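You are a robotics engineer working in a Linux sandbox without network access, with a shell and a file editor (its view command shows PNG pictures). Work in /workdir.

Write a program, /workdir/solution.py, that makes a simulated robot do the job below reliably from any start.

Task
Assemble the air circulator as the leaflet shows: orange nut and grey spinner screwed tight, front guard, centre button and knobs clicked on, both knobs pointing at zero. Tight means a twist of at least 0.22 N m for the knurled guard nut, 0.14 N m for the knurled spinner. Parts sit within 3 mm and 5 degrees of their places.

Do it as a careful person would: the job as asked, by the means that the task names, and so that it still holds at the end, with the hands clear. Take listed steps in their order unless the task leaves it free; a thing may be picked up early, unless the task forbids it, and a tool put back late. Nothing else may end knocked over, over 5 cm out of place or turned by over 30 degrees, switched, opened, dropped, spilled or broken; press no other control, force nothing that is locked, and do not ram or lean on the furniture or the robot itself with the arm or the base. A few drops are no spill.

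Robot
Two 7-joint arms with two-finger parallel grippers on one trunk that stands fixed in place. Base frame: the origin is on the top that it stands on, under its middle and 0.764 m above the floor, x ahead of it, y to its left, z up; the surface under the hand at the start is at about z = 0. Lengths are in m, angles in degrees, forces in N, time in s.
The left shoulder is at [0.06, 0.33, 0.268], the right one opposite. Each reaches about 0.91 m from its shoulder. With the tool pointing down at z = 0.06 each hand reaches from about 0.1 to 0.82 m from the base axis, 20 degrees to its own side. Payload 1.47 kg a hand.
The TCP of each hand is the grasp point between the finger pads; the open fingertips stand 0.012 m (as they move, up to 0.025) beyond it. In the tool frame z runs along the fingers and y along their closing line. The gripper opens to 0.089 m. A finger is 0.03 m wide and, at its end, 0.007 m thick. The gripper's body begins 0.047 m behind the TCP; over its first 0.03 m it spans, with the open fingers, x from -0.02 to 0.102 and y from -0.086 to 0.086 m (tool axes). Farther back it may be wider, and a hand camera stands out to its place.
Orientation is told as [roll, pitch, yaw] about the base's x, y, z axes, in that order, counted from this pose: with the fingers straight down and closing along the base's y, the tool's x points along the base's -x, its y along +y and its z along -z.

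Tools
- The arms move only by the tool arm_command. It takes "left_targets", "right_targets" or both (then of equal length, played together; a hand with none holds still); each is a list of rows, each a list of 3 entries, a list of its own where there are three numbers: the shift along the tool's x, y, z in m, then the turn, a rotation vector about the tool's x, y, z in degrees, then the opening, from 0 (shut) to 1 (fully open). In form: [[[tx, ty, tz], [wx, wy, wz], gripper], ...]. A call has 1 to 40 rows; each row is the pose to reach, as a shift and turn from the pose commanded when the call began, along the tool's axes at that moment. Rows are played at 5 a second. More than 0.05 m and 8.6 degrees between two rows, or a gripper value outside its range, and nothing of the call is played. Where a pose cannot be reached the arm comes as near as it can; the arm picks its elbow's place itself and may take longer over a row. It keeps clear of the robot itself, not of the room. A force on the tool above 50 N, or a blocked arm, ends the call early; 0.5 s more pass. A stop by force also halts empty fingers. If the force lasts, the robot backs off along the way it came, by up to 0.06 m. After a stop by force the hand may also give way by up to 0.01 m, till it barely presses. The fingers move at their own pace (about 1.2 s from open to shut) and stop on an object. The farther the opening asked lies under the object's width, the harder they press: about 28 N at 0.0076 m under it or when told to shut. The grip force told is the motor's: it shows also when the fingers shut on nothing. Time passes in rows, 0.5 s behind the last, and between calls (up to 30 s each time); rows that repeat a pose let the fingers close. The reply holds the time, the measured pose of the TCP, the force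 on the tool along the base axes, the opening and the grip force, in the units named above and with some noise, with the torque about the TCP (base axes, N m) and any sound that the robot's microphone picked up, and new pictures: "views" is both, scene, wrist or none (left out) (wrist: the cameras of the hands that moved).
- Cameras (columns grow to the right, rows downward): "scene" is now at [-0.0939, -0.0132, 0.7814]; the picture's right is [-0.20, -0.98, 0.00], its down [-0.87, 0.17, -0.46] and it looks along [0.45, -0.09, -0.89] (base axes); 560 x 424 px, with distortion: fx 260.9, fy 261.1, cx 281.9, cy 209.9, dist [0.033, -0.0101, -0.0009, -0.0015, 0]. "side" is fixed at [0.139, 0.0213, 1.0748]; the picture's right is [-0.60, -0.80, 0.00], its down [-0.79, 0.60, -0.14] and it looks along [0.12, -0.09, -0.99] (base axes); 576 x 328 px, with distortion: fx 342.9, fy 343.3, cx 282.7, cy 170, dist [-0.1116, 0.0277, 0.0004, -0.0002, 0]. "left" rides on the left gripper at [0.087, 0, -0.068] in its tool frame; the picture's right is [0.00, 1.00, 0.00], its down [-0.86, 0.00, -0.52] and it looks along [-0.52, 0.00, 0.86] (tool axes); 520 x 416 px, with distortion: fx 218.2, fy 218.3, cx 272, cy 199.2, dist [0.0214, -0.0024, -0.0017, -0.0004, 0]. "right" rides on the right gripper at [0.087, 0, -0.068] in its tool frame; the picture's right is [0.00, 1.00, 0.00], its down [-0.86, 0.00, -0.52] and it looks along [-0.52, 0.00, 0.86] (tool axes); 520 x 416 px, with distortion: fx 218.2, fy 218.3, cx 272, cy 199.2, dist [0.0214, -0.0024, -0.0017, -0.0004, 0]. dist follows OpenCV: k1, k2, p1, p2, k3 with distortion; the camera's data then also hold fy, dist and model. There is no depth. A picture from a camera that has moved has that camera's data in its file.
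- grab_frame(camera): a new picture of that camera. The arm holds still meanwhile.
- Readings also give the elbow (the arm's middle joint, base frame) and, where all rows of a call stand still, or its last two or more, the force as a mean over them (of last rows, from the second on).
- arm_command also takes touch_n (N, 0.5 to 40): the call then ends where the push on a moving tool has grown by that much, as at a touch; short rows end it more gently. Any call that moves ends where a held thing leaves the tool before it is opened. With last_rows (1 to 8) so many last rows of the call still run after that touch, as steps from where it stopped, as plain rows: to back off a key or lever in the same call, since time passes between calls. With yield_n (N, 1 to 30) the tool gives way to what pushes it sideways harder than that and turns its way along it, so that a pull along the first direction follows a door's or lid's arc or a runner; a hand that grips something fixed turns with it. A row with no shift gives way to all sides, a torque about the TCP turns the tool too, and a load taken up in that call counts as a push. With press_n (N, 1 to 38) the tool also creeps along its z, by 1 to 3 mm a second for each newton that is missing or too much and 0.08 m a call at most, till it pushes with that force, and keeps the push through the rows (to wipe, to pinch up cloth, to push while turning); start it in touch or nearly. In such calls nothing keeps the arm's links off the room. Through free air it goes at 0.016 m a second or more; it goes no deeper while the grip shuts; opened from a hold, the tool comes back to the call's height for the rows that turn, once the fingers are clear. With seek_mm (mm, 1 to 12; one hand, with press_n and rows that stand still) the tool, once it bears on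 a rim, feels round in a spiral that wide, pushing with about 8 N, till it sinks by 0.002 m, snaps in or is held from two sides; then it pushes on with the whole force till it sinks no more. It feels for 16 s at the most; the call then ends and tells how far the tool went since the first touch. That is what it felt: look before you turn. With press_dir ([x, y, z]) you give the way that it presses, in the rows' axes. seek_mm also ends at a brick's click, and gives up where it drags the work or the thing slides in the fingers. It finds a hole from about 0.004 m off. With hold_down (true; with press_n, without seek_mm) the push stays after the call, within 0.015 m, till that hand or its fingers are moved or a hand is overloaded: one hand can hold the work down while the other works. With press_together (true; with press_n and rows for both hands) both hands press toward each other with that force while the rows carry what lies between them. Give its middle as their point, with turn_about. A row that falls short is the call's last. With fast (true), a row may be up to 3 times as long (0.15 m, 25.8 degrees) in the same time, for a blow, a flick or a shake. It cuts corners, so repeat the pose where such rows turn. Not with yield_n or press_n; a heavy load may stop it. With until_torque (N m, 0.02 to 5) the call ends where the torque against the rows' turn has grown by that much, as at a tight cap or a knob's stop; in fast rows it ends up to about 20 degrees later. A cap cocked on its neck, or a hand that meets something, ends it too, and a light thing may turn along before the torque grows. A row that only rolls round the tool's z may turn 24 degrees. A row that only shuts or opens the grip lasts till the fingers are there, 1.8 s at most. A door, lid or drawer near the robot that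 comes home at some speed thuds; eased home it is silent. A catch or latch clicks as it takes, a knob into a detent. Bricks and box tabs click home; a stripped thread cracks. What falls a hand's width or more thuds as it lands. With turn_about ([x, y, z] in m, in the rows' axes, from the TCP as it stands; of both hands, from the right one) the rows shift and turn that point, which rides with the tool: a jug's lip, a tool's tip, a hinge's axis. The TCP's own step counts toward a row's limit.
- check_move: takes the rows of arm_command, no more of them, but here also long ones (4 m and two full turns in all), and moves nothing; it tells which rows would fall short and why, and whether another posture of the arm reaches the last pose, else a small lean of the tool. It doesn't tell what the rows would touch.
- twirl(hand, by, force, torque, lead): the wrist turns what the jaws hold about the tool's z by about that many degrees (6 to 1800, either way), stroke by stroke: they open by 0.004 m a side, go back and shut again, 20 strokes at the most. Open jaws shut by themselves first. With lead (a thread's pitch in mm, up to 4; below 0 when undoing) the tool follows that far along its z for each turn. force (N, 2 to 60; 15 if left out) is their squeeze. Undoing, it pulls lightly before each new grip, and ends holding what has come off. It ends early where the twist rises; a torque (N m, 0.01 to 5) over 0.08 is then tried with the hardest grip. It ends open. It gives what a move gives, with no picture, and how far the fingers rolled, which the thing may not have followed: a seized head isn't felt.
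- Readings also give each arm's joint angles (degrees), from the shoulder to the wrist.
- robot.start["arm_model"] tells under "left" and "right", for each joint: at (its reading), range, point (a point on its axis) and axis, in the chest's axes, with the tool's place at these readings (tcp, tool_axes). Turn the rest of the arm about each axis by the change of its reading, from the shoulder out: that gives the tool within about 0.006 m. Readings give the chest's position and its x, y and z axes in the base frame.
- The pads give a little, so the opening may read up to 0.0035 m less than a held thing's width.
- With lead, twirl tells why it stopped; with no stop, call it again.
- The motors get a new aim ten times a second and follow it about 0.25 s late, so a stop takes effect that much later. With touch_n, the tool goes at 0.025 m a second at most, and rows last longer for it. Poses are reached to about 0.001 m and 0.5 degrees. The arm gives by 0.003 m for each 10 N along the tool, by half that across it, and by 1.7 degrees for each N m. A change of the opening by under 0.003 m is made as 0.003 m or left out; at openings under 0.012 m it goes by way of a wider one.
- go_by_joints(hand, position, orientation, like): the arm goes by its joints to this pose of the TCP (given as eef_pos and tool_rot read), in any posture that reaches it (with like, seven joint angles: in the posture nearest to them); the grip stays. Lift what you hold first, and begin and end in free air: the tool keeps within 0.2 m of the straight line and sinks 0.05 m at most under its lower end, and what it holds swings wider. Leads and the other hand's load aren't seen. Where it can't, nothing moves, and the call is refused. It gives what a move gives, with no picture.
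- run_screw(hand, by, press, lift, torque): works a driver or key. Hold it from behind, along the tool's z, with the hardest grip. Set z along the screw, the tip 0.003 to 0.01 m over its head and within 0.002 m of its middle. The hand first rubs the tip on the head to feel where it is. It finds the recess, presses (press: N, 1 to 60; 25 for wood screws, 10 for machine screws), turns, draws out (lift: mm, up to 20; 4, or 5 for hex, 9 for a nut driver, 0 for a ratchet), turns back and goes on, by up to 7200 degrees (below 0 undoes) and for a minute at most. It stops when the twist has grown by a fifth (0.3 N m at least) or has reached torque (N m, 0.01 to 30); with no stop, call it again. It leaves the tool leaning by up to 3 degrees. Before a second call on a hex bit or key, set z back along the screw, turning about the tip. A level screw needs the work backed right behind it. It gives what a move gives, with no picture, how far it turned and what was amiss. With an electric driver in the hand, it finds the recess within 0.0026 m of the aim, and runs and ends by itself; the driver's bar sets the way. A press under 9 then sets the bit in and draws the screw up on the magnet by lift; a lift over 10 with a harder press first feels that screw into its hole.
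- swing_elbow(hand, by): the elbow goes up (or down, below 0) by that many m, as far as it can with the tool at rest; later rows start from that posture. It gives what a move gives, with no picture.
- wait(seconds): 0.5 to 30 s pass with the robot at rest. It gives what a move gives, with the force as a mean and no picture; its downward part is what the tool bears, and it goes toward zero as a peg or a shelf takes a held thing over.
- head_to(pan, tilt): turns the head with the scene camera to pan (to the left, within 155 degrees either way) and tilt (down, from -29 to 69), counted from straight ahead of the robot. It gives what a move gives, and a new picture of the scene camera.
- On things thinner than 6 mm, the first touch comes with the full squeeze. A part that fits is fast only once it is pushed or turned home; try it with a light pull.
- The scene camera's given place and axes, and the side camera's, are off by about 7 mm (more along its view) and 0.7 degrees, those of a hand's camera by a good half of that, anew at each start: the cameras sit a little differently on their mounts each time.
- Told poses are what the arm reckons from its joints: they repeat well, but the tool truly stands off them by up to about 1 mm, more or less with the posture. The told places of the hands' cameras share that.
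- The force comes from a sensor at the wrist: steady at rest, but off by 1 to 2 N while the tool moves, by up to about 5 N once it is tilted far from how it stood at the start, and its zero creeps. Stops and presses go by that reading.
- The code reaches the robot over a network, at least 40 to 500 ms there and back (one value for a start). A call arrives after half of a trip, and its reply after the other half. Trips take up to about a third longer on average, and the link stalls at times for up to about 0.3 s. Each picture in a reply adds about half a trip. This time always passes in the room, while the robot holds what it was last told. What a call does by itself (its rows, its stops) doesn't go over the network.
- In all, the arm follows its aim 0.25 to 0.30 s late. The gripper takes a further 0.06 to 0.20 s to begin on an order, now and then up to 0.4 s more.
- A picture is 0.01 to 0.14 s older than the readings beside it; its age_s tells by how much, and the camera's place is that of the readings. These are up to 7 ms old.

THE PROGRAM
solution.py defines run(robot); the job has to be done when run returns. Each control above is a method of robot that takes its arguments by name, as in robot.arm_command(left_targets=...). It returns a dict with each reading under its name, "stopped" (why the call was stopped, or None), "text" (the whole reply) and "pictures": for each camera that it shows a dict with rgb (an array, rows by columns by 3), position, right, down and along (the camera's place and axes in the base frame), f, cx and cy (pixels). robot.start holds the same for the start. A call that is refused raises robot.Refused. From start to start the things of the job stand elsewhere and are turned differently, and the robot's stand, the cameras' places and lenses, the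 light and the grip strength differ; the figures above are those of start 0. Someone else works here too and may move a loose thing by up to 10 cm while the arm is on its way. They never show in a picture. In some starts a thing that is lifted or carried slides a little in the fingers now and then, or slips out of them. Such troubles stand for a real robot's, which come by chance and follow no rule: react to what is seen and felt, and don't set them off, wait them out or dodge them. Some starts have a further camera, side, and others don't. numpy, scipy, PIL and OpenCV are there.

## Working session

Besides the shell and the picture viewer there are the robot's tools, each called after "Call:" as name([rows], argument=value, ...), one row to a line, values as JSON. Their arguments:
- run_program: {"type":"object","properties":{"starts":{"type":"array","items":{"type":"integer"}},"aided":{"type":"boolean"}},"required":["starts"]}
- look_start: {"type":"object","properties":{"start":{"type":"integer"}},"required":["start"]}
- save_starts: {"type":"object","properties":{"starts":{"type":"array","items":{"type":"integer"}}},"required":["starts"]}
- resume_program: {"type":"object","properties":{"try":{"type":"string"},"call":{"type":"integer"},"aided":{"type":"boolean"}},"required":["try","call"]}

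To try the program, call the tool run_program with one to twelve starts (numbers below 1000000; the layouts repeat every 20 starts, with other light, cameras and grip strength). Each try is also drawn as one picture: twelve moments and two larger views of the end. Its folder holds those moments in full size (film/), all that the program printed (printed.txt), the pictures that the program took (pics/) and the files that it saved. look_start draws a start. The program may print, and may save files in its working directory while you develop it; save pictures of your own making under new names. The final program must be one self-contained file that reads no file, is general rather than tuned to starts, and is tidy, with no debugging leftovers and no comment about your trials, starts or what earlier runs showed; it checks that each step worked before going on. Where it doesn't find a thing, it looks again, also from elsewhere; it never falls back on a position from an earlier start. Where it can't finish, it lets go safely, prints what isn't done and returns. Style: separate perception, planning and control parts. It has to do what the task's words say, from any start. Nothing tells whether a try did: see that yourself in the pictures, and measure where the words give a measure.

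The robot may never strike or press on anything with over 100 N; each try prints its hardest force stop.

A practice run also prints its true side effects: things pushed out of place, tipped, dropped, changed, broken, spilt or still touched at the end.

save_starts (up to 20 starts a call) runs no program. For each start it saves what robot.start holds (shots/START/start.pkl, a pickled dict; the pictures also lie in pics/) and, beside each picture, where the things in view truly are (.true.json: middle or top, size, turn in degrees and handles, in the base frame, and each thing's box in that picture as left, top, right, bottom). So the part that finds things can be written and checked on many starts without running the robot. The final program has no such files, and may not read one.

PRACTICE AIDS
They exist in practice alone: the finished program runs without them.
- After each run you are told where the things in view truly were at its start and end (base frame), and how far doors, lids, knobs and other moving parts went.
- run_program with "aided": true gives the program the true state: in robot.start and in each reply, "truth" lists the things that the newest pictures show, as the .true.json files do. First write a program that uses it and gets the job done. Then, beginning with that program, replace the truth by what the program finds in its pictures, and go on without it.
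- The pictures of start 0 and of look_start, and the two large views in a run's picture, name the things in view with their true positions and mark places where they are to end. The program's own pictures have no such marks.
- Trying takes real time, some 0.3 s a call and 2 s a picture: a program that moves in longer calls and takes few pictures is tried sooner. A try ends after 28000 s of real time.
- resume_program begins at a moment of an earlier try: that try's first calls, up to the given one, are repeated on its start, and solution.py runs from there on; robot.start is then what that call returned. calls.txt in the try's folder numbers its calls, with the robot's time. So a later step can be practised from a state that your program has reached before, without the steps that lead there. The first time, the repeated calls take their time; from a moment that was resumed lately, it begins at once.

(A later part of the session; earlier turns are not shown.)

```bash
cd /workdir; ls; wc -l src/*.py; cat src/42_scene.py src/52_workplace.py
```

```text
__pycache__
ctl0.py
data
data_cal.pkl
dev
e1.py
e2.py
final.py
fl.sh
geo.py
kin.py
lg.sh
lib0.py
mk.sh
mont.py
pics
runs
shots
solution.py
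src
src_049
src_052
start0
t1.py
tl.sh
truth.py
v
    88 src/10_geometry.py
    44 src/15_gripper.py
   195 src/20_kit.py
    93 src/30_view.py
   126 src/31_search.py
    99 src/32_fit.py
   100 src/34_stray.py
    82 src/40_kinematics.py
   173 src/42_scene.py
   350 src/44_planner.py
   186 src/50_hand.py
   253 src/52_workplace.py
   354 src/60_job.py
  2143 total


@dataclass(frozen=True)
class Solid:
    """An upright obstacle: a rectangle widened by a radius, between two heights; it may be a tube."""
    area: Area
    radius: float
    bottom: float
    top: float
    bore: float = -1.0

    def level_gap(self, points):
        outside = np.maximum(np.abs(self.area.place.to_local(points)[..., :2]) - self.area.half, 0.0)
        return np.sqrt(outside[..., 0] ** 2 + outside[..., 1] ** 2) - self.radius

    def distance(self, points):
        gap = self.level_gap(points)
        level = np.maximum(np.maximum(gap, self.bore - self.radius - gap), 0.0)
        upright = np.maximum(np.maximum(points[..., 2] - self.top, self.bottom - points[..., 2]), 0.0)
        return np.sqrt(level ** 2 + upright ** 2)


def cylinders(part, place):
    foot = place.position
    if place.tilt > 5.0:
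        hull, middle = place.to_base(part.hull()), place.to_base(part.height / 2 * UP)
        return [Solid(around(middle, 0.0), np.linalg.norm((hull - middle)[:, :2], axis=1).max(), -1.0, hull[:, 2].max())]
    return [Solid(around(foot, 0.0), radius, foot[2] + bottom, foot[2] + top, *bore)
            for radius, bottom, top, *bore in part.body]


def block(place, xs, ys, top):
    middle = Place(place.to_base(np.array([np.mean(xs), np.mean(ys), 0.0])), place.yaw)
    return Solid(Area(middle, np.abs([xs[1] - xs[0], ys[1] - ys[0]]) / 2), 0.0, -1.0, place.position[2] + top)


@dataclass(eq=False)
class Item:
    """One piece of the kit: where it goes in the stand's frame, and where it lies until then."""
    part: Part
    socket: np.ndarray
    place: Place = None
    lost: bool = False      # it has to be looked for, from that place on
    astray: bool = False    # it lies so that it cannot be mounted from there
    moves: int = 0          # how often it was moved to get it back
    turns: float = 0.0      # how far it is screwed on
    mounted: bool = False

    @property
    def middle(self):
        return self.part.middle(self.place)


class Scene:
    """What is known of the workplace."""

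    def __init__(self):
        self.board = None
        self.stand = None
        self.held = None    # the item that a hand went for last
        self.snags = []     # poses at which something went wrong
        self.items = [Item(KNOB, pin) for pin in PINS] + [
            Item(part, np.zeros(3)) for part in (REAR_GUARD, NUT, ROTOR, SPINNER, FRONT_GUARD, BUTTON)]

    def loose(self):
        return [item for item in self.items if not item.mounted]

    def item(self, part):
        return next(item for item in self.items if item.part is part)

    def target(self, item, height):
        return self.stand.to_base(item.socket + height * UP)

    def on_socket(self, item):
        """Whether an item sits on its pin or on the shaft, fast or not."""
        offset = item.place.position - self.target(item, (item.part.rests + item.part.seat) / 2)
        return np.hypot(*offset[:2]) < 0.005 and abs(offset[2]) < 0.009 and item.place.tilt < 10.0

    @property
    def deck(self):
        middle = np.array([(STAND_BACK + STAND_FRONT) / 2, 0.0, STAND_DECK])
        return Area(Place(self.stand.to_base(middle), self.stand.yaw), np.array([STAND_FRONT - middle[0], STAND_SIDE]))

    def ground(self, point):
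        """The height of the surface under a point."""
        return max([0.0] + [area.place.position[2] for area in (self.board, self.deck) if area.inset(point) > 0.0])

    def things(self, without=None, ahead=False):
        """The kit as obstacles; with ahead, also the parts that will be on the stand before this item's turn."""
        solids = cylinders(STAND, self.stand) + [
            block(self.stand, (STAND_BACK, STAND_FRONT), (-STAND_SIDE, STAND_SIDE), STAND_DECK),
            block(self.stand, (-0.022, 0.022), (-0.058, 0.058), 0.080)]
        for item in self.items:
            if item is without:
                ahead = False
                continue
            if item.mounted or ahead:
                solids += cylinders(item.part, Place(self.target(item, item.part.seat)))
            if not item.mounted and item.place is not None:
                solids += cylinders(item.part, item.place)
        return solids

    def surroundings(self, item):
        """Room left for what stands round the board: the leaflet behind it, tools at its ends.

        Where an item has strayed off the board, the table is taken to be bare that far.
        """
        place, (depth, length) = self.board.place, self.board.half
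        bare = np.zeros(2)
        if item is not None and item.astray and self.board.inset(item.middle) < 0.03:
            bare = np.maximum(np.abs(place.to_local(item.middle)[:2]) + 0.045 - self.board.half, 0.0)
        behind = [block(place, (depth + gap, 1.0), (-1.5, 1.5), top)
                  for gap, top in ((0.01 + bare[0], 0.07), (0.05, 0.16), (0.10, 0.27))]
        beside = [block(place, (-depth, 1.0), (side * (length + gap), side * 1.5), top)
                  for gap, top in ((0.02 + bare[1], 0.07), (0.15, 0.24)) for side in (-1, 1)]
        return behind + beside

    def solids(self, without=None, ahead=False):
        return self.things(without, ahead) + self.surroundings(without)

    def where(self, item):
        return Place(self.target(item, item.part.seat)) if item.mounted else item.place

    def blocker(self, item):
        """The nearest item that may be in the way of the fingers, or hide a lost one, and can be moved; or None."""
        last = [other for other in self.items if other.mounted][-1:]
        movable = [other for other in self.items if other is not item and not other.lost and not other.astray
                   and (not other.mounted or other in last and other.part.lies_loose)]
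        gaps = [level_distance(item.middle, self.where(other).position) - other.part.radius for other in movable]
        return movable[np.argmin(gaps)] if min(gaps, default=np.inf) < item.part.radius + 0.03 else None

    def admits(self, item, place):
        """Whether an item can lie like this: not in the ground or in another item, and flat or else propped."""
        part, hull = item.part, place.to_base(item.part.hull())
        air = hull[:, 2].min() - self.ground(hull.mean(0))
        propped = min(solid.distance(hull).min() for solid in self.things(item)) < 0.01
        flat = part.small or abs(place.axes[2, 2]) > 0.85
        return air > -0.012 - 0.15 * part.radius and (propped or air < 0.008 and flat) and not self.taken(item, place)

    def taken(self, item, place):
        """Whether another item, or the stand's white boss, which might pass for this item, is at this place."""
        part, middle = item.part, item.part.middle(place)
        alike = [(other.part, self.where(other)) for other in self.items
                 if other is not item and not other.lost and (other.part.colour == part.colour or other.part is KNOB)]
        return part is KNOB and level_distance(middle, self.stand.position) < 0.012 or any(
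            np.linalg.norm(other.middle(at) - middle) < (other.radius + part.radius / 2 if other.small and part.small else 0.012)
            for other, at in alike)

    def credit(self, item, place):
        """How sure a sighting is: a small grey part is easily mistaken, except on the bare board."""
        part, middle = item.part, item.part.middle(place)
        bare = self.board.inset(middle) > 0.0 and min(solid.level_gap(middle) for solid in self.things(item)) > 0.0
        return place.quality - (0.15 if part in (KNOB, SPINNER) and not bare else 0.0)

    def stand_outlines(self):
        """The edges that show of the stand and of what is on it, in the stand's frame."""
        plate_edge, boss_edge = STAND.outlines
        cover = STAND.hull()
        outlines = [replace(plate_edge, cover=cover[cover[:, 2] > STAND_DECK]), boss_edge]
        for item in self.items:
            if item.mounted:
                part = item.part
                if part is REAR_GUARD:
                    outlines = [boss_edge]
                elif part is not KNOB:
                    outlines = [edge for edge in outlines if edge.points[:, 0].max() > part.radius]
                outlines += [edge.shifted(item.socket + part.seat * UP) for edge in part.outlines if not edge.hole]
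        return outlines

    @property
    def guarded(self):
        """Whether the rear guard is on, which hides the stand's foot."""
        return self.item(REAR_GUARD).mounted


class Workplace:
    """Moves the hands clear of things, and keeps the scene up to date by looking."""

    def __init__(self, robot):
        self.robot = robot
        self.hands = [Hand(robot, Arm(robot.start, side)) for side in ("left", "right")]
        self.working = self.hands[0]
        self.scene = Scene()
        self.planner = Planner([hand.arm for hand in self.hands], self.scene)

    def outfit(self, hand):
        """Points on a hand and on what it holds, and the obstacles for them."""
        return hand_points(max(hand.opening, hand.gap), hand.grip), self.scene.solids(self.scene.held if hand.grip else None)

    def travel(self, hand, goal):
        """Goes to a pose; a steep lean is given up before the hand travels, and taken up after."""
        for pose in (hand.pose, goal):
            if pose.steep:
                sweep = [pose] + hand.arm.path(pose, replace(pose, lean=0.0))
                self.cross(hand, sweep[-1].at(self.planner.transit_height(sweep, *self.outfit(hand), pose.position[2])))
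        self.cross(hand, goal)

    def cross(self, hand, goal):
        """Goes up, across and down to a pose; a part is carried no higher than it has to be."""
        poses = [hand.pose] + hand.arm.path(hand.pose, goal)
        if hand.grip is not None:
            legs = [(end.position[2], end) for end in self.planner.low_way(poses, *self.outfit(hand))]
        else:
            lowest = min(hand.position[2], goal.position[2])
            height = 0.32 if self.scene.stand is None else self.planner.transit_height(poses, *self.outfit(hand), lowest)
            legs = [(max(height, hand.position[2]), goal.at(max(height, goal.position[2])))]
        for height, end in legs:
            hand.move(hand.pose.at(height), within=0.005, step=0.04)
            hand.swing(end)
        hand.move(goal)

    def park(self, hand):
        if hand.miss(hand.arm.parking()) > 0.02:
            self.travel(hand, hand.arm.parking())

    def use(self, arm):
        """The hand of this arm, with the other one out of its way."""
        chosen, other = self.hands if self.hands[0].arm is arm else self.hands[::-1]
        self.park(other)
        self.working = chosen
        return chosen

    def look_from(self, hand, point, roll):
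        """A view from over a point; empty fingers open wide for it."""
        self.use(hand.arm)
        pose, (points, solids) = self.planner.viewpoint(hand.arm, point, roll), self.outfit(hand)
        points = np.vstack([points, hand_points(FULL_OPENING)])
        self.travel(hand, pose.at(self.planner.transit_height([pose], points, solids, point[2])))
        if hand.grip is None:
            hand.open(FULL_OPENING)
        return hand.look()

    def overview(self):
        """Finds the board and the stand roughly, with the head."""
        for hand in self.hands:
            self.park(hand)
        for pan, tilt in ((0.0, 62.0), (-25.0, 58.0), (25.0, 58.0), (0.0, 48.0)):
            view = View(self.robot.head_to(pan=pan, tilt=tilt)["pictures"]["scene"])
            board = find_board([view])
            found = search([view], STAND, board, least=0.3) if board else []
            if found:
                self.scene.board = replace(board, half=np.maximum(board.half, BOARD_HALF))
                self.scene.stand = replace(found[0], yaw=stand_bearing([view], found[0].position))
                return
        raise Trouble("the motor stand is nowhere to be seen")

    def calibrate(self, hand):
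        """Finds how the hand's camera sits, from views of the stand from all sides."""
        views = []
        for roll, aside, z in ((-80, 0.08, 0.27), (-130, 0.0, 0.2), (-40, 0.0, 0.2),
                               (40, 0.0, 0.2), (130, 0.0, 0.2), (80, -0.08, 0.27)):
            middle = self.scene.stand.to_base(np.array([-0.03, 0.0, z]))
            views.append(self.look_from(hand, middle + aside * unit(hand.arm.azimuth(middle) + 90.0), roll))
            if len(views) == 1:
                for found in recognise(views[0], STAND, around(self.scene.stand.position, 0.12), height=0.004):
                    self.scene.stand = replace(found, position=at_height(found.position, BOARD_TOP))
        stand = fit(views, STAND.outlines, self.scene.stand, yaw=3.0, mount=hand.mount)
        if stand.quality < 0.55:
            hand.mount[:] = 0.0
            return False
        self.scene.stand = stand
        return True

    def board_view(self, hand, ahead, aside, roll):
        point = self.scene.board.place.to_base(np.array([ahead, aside * np.sign(hand.arm.base[1]), 0.32]))
        return self.look_from(hand, point, wrap(self.scene.board.place.yaw + roll - hand.arm.azimuth(point)))

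    def prepare(self):
        """Gets to know the cameras and the place of everything."""
        self.overview()
        views = []
        for hand in self.hands:
            if not any(self.calibrate(hand) for _ in range(3)):
                raise Trouble("the motor stand does not show clearly")
            views.append(self.board_view(hand, 0.05, 0.19, 0.0))
        board = find_board(views)
        if board is not None and np.allclose(board.half, BOARD_HALF, atol=0.03):
            self.scene.board = board
        self.identify(views)
        self.survey()

    def sighting(self, views, item, area):
        """The best place in this area at which the views show a part like this item and no other item."""
        scene, part = self.scene, item.part
        others = [scene.target(other, 0.0) if other.mounted else other.place.position for other in scene.items
                  if other.part is part and other is not item and other.place is not None]
        found = [place for view in views for place in recognise(view, part, area, 2)
                 if all(level_distance(place.position, other) > part.radius for other in others)]
        best = max(found, key=lambda place: place.quality, default=None)
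        return best and replace(best, yaw=scene.board.place.yaw)

    def identify(self, views):
        """Gives the loose items whose places are not known those that show on the board in these views."""
        for item in self.scene.loose():
            item.place = item.place or self.sighting(views, item, self.scene.board)

    def tour(self):
        """Views of the board from more and more sides."""
        for spot in ((0.05, 0.19, 0.0), (0.0, 0.27, 60.0), (0.0, 0.10, -60.0), (-0.04, 0.25, -70.0), (0.08, 0.08, 50.0)):
            for hand in sorted(self.hands, key=lambda hand: hand.miss(hand.arm.parking()), reverse=True):
                yield self.board_view(hand, *spot)

    def survey(self):
        """Looks on till every loose item is found."""
        views = self.tour()
        while unseen := [item for item in self.scene.loose() if item.place is None]:
            view = next(views, None)
            if view is None:
                raise Trouble(f"the {unseen[0].part.name} is nowhere to be seen")
            self.identify([view])

    def look_round(self, point):
        """Views of a point from three sides, with the hand that gets there best."""
        hand = min(self.hands, key=lambda hand: abs(hand.arm.radius(point) - 0.35) - 0.1 * (hand is self.working))
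        rolls = (-115.0, 0.0, 115.0) if hand.arm.roll(hand.pose) < 0.0 else (115.0, 0.0, -115.0)
        return [self.look_from(hand, point, roll) for roll in rolls]

    def attitude(self, views, item, point):
        """An item's place near a point: at rest on the ground, unless it shows much better otherwise; or None."""
        scene, part = self.scene, item.part
        resting, free = examine(views, part, point, scene.ground(point)), examine(views, part, point)
        options = [(place.quality + bonus, place) for place, bonus in ((resting, 0.15), (free, 0.0))
                   if np.linalg.norm(part.middle(place) - point) < 0.012 + 0.6 * part.radius and scene.admits(item, place)]
        return max(options, key=lambda option: option[0])[1] if options else None

    def guesses(self, views, item, ruled_out):
        """Places anywhere on the table, in any attitude, at which the views may show this item; the likeliest first."""
        part, scene = item.part, self.scene
        table = Area(Place(at_height(scene.board.place.position, 0.004), scene.board.place.yaw), scene.board.half + 0.2)
        places = [self.attitude(views, item, point) for point in blobs(views, part, table, 8)
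                  if all(np.linalg.norm(point - middle) > 0.015 for middle in ruled_out)]
        return sorted((place for place in places if place is not None and place.quality > 0.4),
                      key=lambda place: level_distance(place.position, item.place.position) - 2.0 * scene.credit(item, place))

    def sightings(self, item):
        """Places at which close views show a lost item, with those views: near its last place, at the stand, anywhere."""
        part, last, views, ruled_out = item.part, item.place.position, [], []
        for more in (lambda: self.look_round(at_height(last, np.clip(last[2] + 0.15, 0.19, 0.3))),
                     lambda: self.look_round(at_height(self.scene.stand.position, 0.3)), self.tour):
            views += more()
            for guess in self.guesses(views, item, ruled_out)[:2]:
                ruled_out.append(part.middle(guess))
                before, item.place = item.place, guess
                close = self.look_round(item.middle + (0.12 + part.radius) * UP)
                item.place, place = before, self.attitude(close, item, ruled_out[-1])
                if place is not None and place.quality > 0.5:
                    yield place, close

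    def find(self, item):
        """Looks for a lost item till it shows beyond doubt; failing that, takes the best that was seen."""
        part, last, found = item.part, item.place, []
        for place, views in self.sightings(item):
            found.append((self.scene.credit(item, place), place, views))
            if found[-1][0] > 0.54:
                break
        if found:
            _, place, views = max(found, key=lambda sighting: sighting[0])
            if part.small and level_distance(place.position, self.scene.stand.position) < 0.12:
                self.follow_stand(views, 0.03)
            shift = np.linalg.norm(part.middle(place) - part.middle(last))
            reversed_on_side = shift < 0.015 and abs(last.tilt - 90.0) < 20.0 and place.axes[:, 2] @ last.axes[:, 2] < -0.8
            item.place = part.turned_over(place) if reversed_on_side or part is NUT and place.tilt > 90.0 else place
            item.lost, item.astray = False, not self.lies_ready(views, item) or item.astray and shift < 0.008

    def lies_ready(self, views, item):
        """Whether an item stands upright on its socket or in plain view on the board; if so, it is placed exactly."""
        part, place, scene = item.part, item.place, self.scene
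        if scene.on_socket(item):
            item.place = Place(at_height(place.position, scene.target(item, part.rests)[2]))
            return True
        if (place.tilt > 20.0 or abs(place.position[2] - BOARD_TOP) > 0.005
                or scene.board.inset(place.position) < 0.6 * part.radius):
            return False
        upright = Place(at_height(item.middle, BOARD_TOP))
        upright = fit(views, part.outlines, pull_in(views[-1], part.outlines, upright, 0.004))
        if upright.quality > 0.5:
            item.place = upright
        return upright.quality > 0.5

    def locate(self, hand, item):
        """Measures where a loose item is, from where the hand stands."""
        view, part = hand.look(), item.part
        place = fit([view], part.outlines, pull_in(view, part.outlines, item.place, 0.006))
        if place.quality < 0.5:
            place = self.sighting([view], item, around(item.place.position, 0.13))
            if place is None or self.scene.ground(place.position) != self.scene.ground(item.place.position):
                item.astray = True
                raise Trouble(f"the {part.name} is not where it was")
        yaw = pointer_bearing(view, place.position) if part is KNOB else item.place.yaw
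        if yaw is None:
            item.astray = True
            raise Trouble("the knob's pointer does not show")
        return replace(place, yaw=yaw)

    def stand_in(self, view, radius):
        """The stand as this view shows it, no farther than radius from where it was."""
        scene, outlines = self.scene, self.scene.stand_outlines()
        guess = pull_in(view, outlines, scene.stand, radius)
        if radius > 0.05 and not scene.guarded:
            guess = next(iter(recognise(view, STAND, around(scene.stand.position, radius))), guess)
        stand = fit([view], outlines, guess, yaw=1e-3 if scene.guarded else 3.0)
        return replace(stand, position=at_height(stand.position, BOARD_TOP))

    def follow_stand(self, views, radius):
        """Takes the stand's place from the view that shows it best; tells whether one does."""
        stand = max((self.stand_in(view, radius) for view in views), key=lambda place: place.quality)
        if stand.quality > 0.42:
            self.scene.stand = stand
        return stand.quality > 0.42

    def inspect_stand(self, hand):
        """Measures where the stand is, and so that all on it sits right: from where the hand is, or from above."""
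        above = at_height(self.scene.stand.position, 0.28)
        for view in chain([hand.look()], (self.look_from(hand, above, roll) for roll in (0.0, 90.0, -90.0))):
            if hand.grip is not None:
                view.hide(hand.position + hand.grip.points() @ hand.axes.T)
            if self.follow_stand([view], 0.004) or self.follow_stand([view], 0.12):
                return
        raise Trouble("the motor stand does not show as it should")

    def shows_seated(self, view, item):
        """Whether the item's colours or its outlines show on its seat."""
        seat = Place(self.scene.target(item, item.part.seat))
        outlines = [outline for outline in item.part.outlines if not outline.hole]
        return bool(search([view], item.part, around(seat.position, 0.004), least=0.75)
                    or fit([view], outlines, pull_in(view, outlines, seat, 0.003)).quality > 0.4)
```

```bash
cd /workdir; cat src/60_job.py
```

```text
# ---------------------------------------------------------------------------------------------
# The job
# ---------------------------------------------------------------------------------------------

class Moved(Trouble):
    """A part is not where the plan had it, but its new place is known."""
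    patience = 20


class Stuck(Trouble):
    """A part cannot be got back."""
    patience = 1


class Assembly:
    """Takes the parts from the board and fastens them on the stand, in the leaflet's order."""

    # Where a part is tried on its place, as distances and angles from the hand's heading.
    TRIALS = [(0.0, 0)] + [(0.002, angle) for angle in (0, 180, 60, 240, 120, 300)] + [
        (0.004, angle) for angle in (0, 180, 36, 216, 144, 324, 72, 252, 108, 288)]

    def __init__(self, robot):
        self.place = Workplace(robot)
        self.scene, self.planner = self.place.scene, self.place.planner
        self.faults = []

    def run(self):
        """Works through the items; after a mishap it finds out how things stand and goes on from there."""
        self.place.prepare()
        troubles, shaken = Counter(), False
        while loose := self.scene.loose():
            try:
                if shaken:
                    self.free(self.place.working)
                    shaken = False
                self.advance(loose)
            except Trouble as trouble:
                print(f"Mishap: {trouble}.")
                troubles.update([str(trouble), type(trouble)])
                if troubles[str(trouble)] > trouble.patience or troubles[Knock] > 2:
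                    return
                if not isinstance(trouble, Moved):
                    shaken = True
                    self.doubt()
                if not isinstance(trouble, (Moved, Slip)):
                    self.scene.snags.append(self.place.working.pose)

    def doubt(self):
        """Notes that the item in work may no longer be where it was, unless the hand still holds it."""
        hand, item = self.place.working, self.scene.held
        if item is not None and not item.mounted and hand.grip is None:
            item.place, item.lost = hand.dropped_at or item.place, True
            hand.dropped_at = None

    def advance(self, loose):
        """Takes the next step: gets back an item that went astray, or else mounts the one that is due."""
        for item in loose:
            if item.lost or item.astray:
                self.retrieve(item)
                return
        if loose[0].part is REAR_GUARD:
            for later in loose[1:]:
                self.make_handy(later)
        self.mount(loose[0])

    def retrieve(self, item):
        """Finds an item, and brings it to the board or turns it a quarter toward upright if it needs that.

        Where that cannot be done, the item next to it is moved aside.
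        """
        self.scene.held = item
        if item.lost:
            self.place.find(item)
        if not item.lost and not item.astray:
            return
        item.moves += 1
        option = None if item.lost or item.moves > 14 else self.planner.relocation(item)
        if option is not None:
            self.relocate(item, *option[1:])
            item.lost, item.astray = True, False
            return
        blocker = self.scene.blocker(item)
        if blocker is None or item.moves > 14:
            raise Stuck(f"the {item.part.name} " + ("is nowhere to be seen" if item.lost else "is out of reach"))
        print(f"Moving the {blocker.part.name} to get at the {item.part.name}.")
        blocker.place, blocker.mounted, blocker.lost, blocker.astray = self.scene.where(blocker), False, True, True
        self.retrieve(blocker)
        item.lost = True

    def withdraw(self):
        """Sets down what is held, and takes the hands away."""
        hand = self.place.working
        with suppress(Trouble):
            self.free(hand)
        with suppress(Trouble):
            if hand.grip is not None:
                self.lower(hand, self.scene.held)
        for hand in self.place.hands:
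            with suppress(Trouble):
                self.place.park(hand)

    def free(self, hand):
        """Leaves the hand empty and in free air, whatever it was doing."""
        hand.ease()
        if hand.grip is not None:
            item = self.scene.held
            option = self.planner.setting_down(hand.arm, hand.grip, item)
            if option is None:
                self.lower(hand, item)
            else:
                self.put_down(hand, item, *option)
            item.lost = item.astray or option is None
            return
        if not hand.opening:
            hand.open(hand.gap + 0.010)
        if abs(hand.pose.lean) > 5.0 and hand.position[2] < 0.2:
            hand.move(self.planner.way_out(hand.pose, *self.place.outfit(hand)))

    def make_handy(self, item):
        """Moves an item that lies awkwardly to a better spot; returns the plan to mount it."""
        for _ in range(3):
            plan = self.planner.mounting(item)
            if plan is not None and (plan.cost < 2.5 or self.scene.on_socket(item)):
                break
            option = self.planner.relocation(item)
            if option is None or plan is not None and option[0] > plan.cost - 0.7:
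                break
            self.relocate(item, *option[1:])
        return plan

    def relocate(self, item, plan, spot):
        hand = self.grasp(item, plan)
        if self.lift(hand, item):
            self.put_down(hand, item, spot, plan.put_heading)

    def grasp(self, item, plan):
        """Brings a hand to an item, follows it by eye where it lies in plain view, and closes on it; returns that hand."""
        hand, part, planned = self.place.use(plan.arm), item.part, item.place
        self.scene.held = item
        hand.open(min(plan.opening, hand.opening))
        self.place.travel(hand, plan.grip.pose_on(planned, plan.pick_heading).backed(0.10))
        hand.open(plan.opening)
        for looks in range(0 if item.astray or self.scene.on_socket(item) and part is not KNOB else 6):
            before, item.place = item.place, self.place.locate(hand, item)
            if (level_distance(item.place.position, planned.position) > 0.008
                    or abs(wrap(item.place.yaw - planned.yaw)) > 12.0):
                raise Moved(f"the {part.name} has moved")
            if looks and level_distance(item.place.position, before.position) < 0.0015:
                break
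            hand.move(plan.grip.pose_on(item.place, plan.pick_heading).backed(0.035))
        self.close_on(hand, item, plan.grip, plan.pick_heading)
        return hand

    def close_on(self, hand, item, grip, heading):
        part, pose = item.part, grip.pose_on(item.place, heading)
        hand.move(pose.backed(0.035))
        if hand.feel(pose, pose.axes[:, 2], step=0.004):
            if hand.miss(pose) > (0.007 if item.astray else 0.002):
                raise Trouble(f"the fingers came down on something at the {part.name}")
            hand.move(hand.pose.backed(0.001), within=0.0007)
        hand.shut()
        if not max(0.001, part.width - 0.004) < hand.gap < part.width + (0.007 if item.astray else 0.004):
            raise Trouble(f"the fingers did not close on the {part.name}")
        hand.grip = grip if item.astray else grip.taken(hand.pose, item.place)

    def lift(self, hand, item):
        """Takes the grasped item up; lets it go instead where a light pull shows that it is fast on the stand."""
        part, start = item.part, hand.pose
        if (item.astray or self.scene.on_socket(item)) and hand.feel(start.shifted(0.006 * UP), UP):
            hand.move(start, within=0.001)
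            self.let_go(hand, part)
            if item.astray:
                raise Trouble(f"the {part.name} is caught")
            return False
        foot = item.place.position
        on_shaft = foot[2] > 0.06 and level_distance(foot, self.scene.stand.position) < part.radius + 0.01
        free = self.scene.target(item, part.meets)[2] if on_shaft or self.scene.on_socket(item) else 0.0
        hand.move(start.shifted((max(free - foot[2], 0.0) + 0.012) * UP))
        hand.move(self.planner.way_out(hand.pose, *self.place.outfit(hand)))
        return True

    def let_go(self, hand, part):
        hand.ease()
        hand.open(part.width + 0.016)
        hand.move(hand.pose.shifted(0.04 * UP), step=0.015)

    def put_down(self, hand, item, spot, heading):
        pose = hand.grip.pose(spot, heading)
        self.place.travel(hand, pose.shifted(0.015 * UP))
        hand.feel(pose.shifted(-0.005 * UP))
        place = hand.grip.place(hand.pose)
        item.place = item.part.laid(at_height(place.position, spot[2]), hand.grip.settles, heading, place.yaw)
        self.let_go(hand, item.part)

    def lower(self, hand, item):
        """Sets what is held down on whatever lies under it."""
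        for _ in range(3):
            if hand.feel(hand.pose.at(max(hand.position[2] - 0.15, 0.01)), step=0.004):
                break
        item.place = hand.grip.place(hand.pose)
        self.let_go(hand, item.part)

    def mount(self, item):
        part, plan = item.part, self.make_handy(item)
        self.scene.held = item
        if plan is None:
            raise Trouble(f"no hand can bring the {part.name} to the stand")
        hand = self.place.use(plan.arm)
        self.place.travel(hand, plan.grip.pose(self.scene.target(item, max(part.meets + 0.04, 0.16)), plan.put_heading))
        self.place.inspect_stand(hand)
        self.grasp(item, plan)
        if self.lift(hand, item):
            heading = self.scene.stand.yaw - hand.grip.turn if part is KNOB else plan.put_heading
            self.place.travel(hand, hand.grip.pose(self.scene.target(item, part.meets + 0.014), heading))
            if part not in (KNOB, REAR_GUARD, FRONT_GUARD):
                self.place.inspect_stand(hand)
            self.put_on(hand, item, heading)
            if part.click_top:
                self.click(hand, item, plan.grip)
            elif part.lies_loose:
                self.let_go(hand, part)
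        if part.lead:
            self.screw(hand, item)
        if part is KNOB and abs(self.pointer_error(hand, item)) > 5.0:
            self.faults.append("a knob is fast but does not point at zero")
        hand.move(hand.pose.at(max(hand.position[2], 0.2)))
        if part.lies_loose and not self.place.shows_seated(hand.look(), item):
            raise Trouble(f"the {part.name} is not on its place")
        item.mounted = True
        with suppress(Trouble):
            self.place.inspect_stand(hand)

    def put_on(self, hand, item, heading):
        """Lowers the held part till it rests on its place, feeling round for the way in.

        It may have slid in the fingers, so a first touch beside the way in tells the height to get below.
        """
        part = item.part
        deepest = hand.grip.pose(self.scene.target(item, part.rests - 0.009), heading)

        def touch(distance, angle):
            goal = deepest.shifted(distance * unit(heading + angle))
            hand.move(goal.at(hand.position[2] - 0.005))
            if not hand.feel(goal):
                raise Trouble(f"the {part.name} met nothing where its place should be")
            return hand.position[2]

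        hand.sounds, item.turns = "", 0.0
        rim = touch(0.0055, 90.0)
        for trial in self.TRIALS:
            hand.move(hand.pose.at(max(hand.position[2], rim) + 0.010))
            rim = max(rim, touch(*trial))
            hand.settle(3.0 if part.rim_grip else 7.0)
            if hand.position[2] < min(rim - 0.004, deepest.position[2] + 0.02):
                return
            hand.ease()
        raise Trouble(f"the {part.name} does not go onto its place")

    def click(self, hand, item, grip):
        """Pushes a part home: first in the grip, then from above with the shut fingers."""
        part = item.part
        clicked = hand.press_till_click(np.arange(10.0, part.grip_push + 1.0, 7.0))
        self.let_go(hand, part)
        if clicked:
            return
        if part is KNOB:
            self.aim(hand, item, grip)
        push = self.planner.push(hand.arm, item, hand.pose.heading)
        if push is None:
            raise Trouble(f"the fingers cannot get at the {part.name} to push it")
        hand.shut()
        self.place.travel(hand, push.shifted(0.010 * UP))
        hand.bear_on(push)
        clicked = hand.press_till_click((17.0, 24.0, 31.0, 38.0), beyond=3)
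        hand.move(hand.pose.shifted(0.03 * UP))
        if not clicked:
            raise Trouble(f"the {part.name} did not click")

    def pointer_error(self, hand, item):
        """Looks at the knob under the hand; tells how far it would have to turn to point at zero."""
        hand.move(hand.pose.at(0.17))
        item.place = self.place.locate(hand, item)
        self.place.inspect_stand(hand)
        return wrap(self.scene.stand.yaw - item.place.yaw)

    def aim(self, hand, item, grip):
        """Turns a knob that sits loose on its pin to zero; once it has clicked, it turns no more."""
        item.place, pose = Place(self.scene.target(item, KNOB.rests)), hand.pose
        for _ in range(6):
            error = self.pointer_error(hand, item)
            if not self.scene.on_socket(item) or abs(error) > 25.0:
                break
            if abs(error) < 2.2:
                return
            self.place.travel(hand, pose)
            self.close_on(hand, item, grip, pose.heading)
            hand.move(hand.grip.pose(hand.grip.place(hand.pose).position, hand.pose.heading + error), within=0.0007)
            self.let_go(hand, KNOB)
        raise Trouble("the knob does not sit on its pin pointing at zero")

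    def screw(self, hand, item):
        """Runs a nut down its thread and tightens it; one that binds on the way is undone."""
        part, tight = item.part, False
        needed = 1000.0 * (part.rests - part.seat) / part.lead
        level = Grip.nominal(part, 0.0, 0.0).pose(self.scene.target(item, part.seat + 0.0025), 0.0).position[2]
        hand.ease()
        hand.open(part.width + 0.012)
        for _ in range(int(needed) + 7):
            hand.move(Pose(at_height(hand.position, level), hand.pose.heading), within=0.001)
            turns, stiff = hand.twirl(1.0, part.lead, 0.07)
            item.turns += turns
            tight = stiff and self.tighten(hand, item)
            if tight:
                break
        if item.turns < needed - 2.5:
            hand.twirl(-item.turns - 2.0, -part.lead, part.twist)
            hand.open(part.width + 0.016)
            item.turns = 0.0
            raise Trouble(f"the {part.name} binds on its thread")
        hand.move(hand.pose.shifted(0.04 * UP), step=0.015)
        if not tight:
            raise Trouble(f"the {part.name} does not get tight")

    def tighten(self, hand, item):
        """Turns a nut on in small steps, with a push that keeps the stand still; tells whether it got tight.

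        It is tight at the full twist, or where it bears most of that again and again.
        """
        part, shares, tight = item.part, [], False
        hand.move(Pose(hand.position, hand.arm.azimuth(hand.position) + 30.0))
        zero = hand.twist()
        hand.shut()
        hand.press(6.0)
        while not tight and len(shares) < 40:
            hand.play([(np.zeros(3), np.array([0.0, 0.0, 2.0]))] * 2)
            item.turns += 2.0 / 360.0
            shares.append((hand.twist() - zero) / part.twist)
            tight = shares[-1] > 1.0 or sum(share > 0.8 for share in shares) > 6
        hand.ease()
        hand.open(part.width + 0.016)
        return tight


def run(robot):
    assembly = Assembly(robot)
    try:
        assembly.run()
    except Trouble as trouble:
        print(f"Stopped: {trouble}.")
    assembly.withdraw()
    undone = assembly.faults + [f"the {item.part.name} is not mounted" for item in assembly.scene.loose()]
    print(f"Not done: {'; '.join(undone)}." if undone else "The air circulator is assembled.")
```

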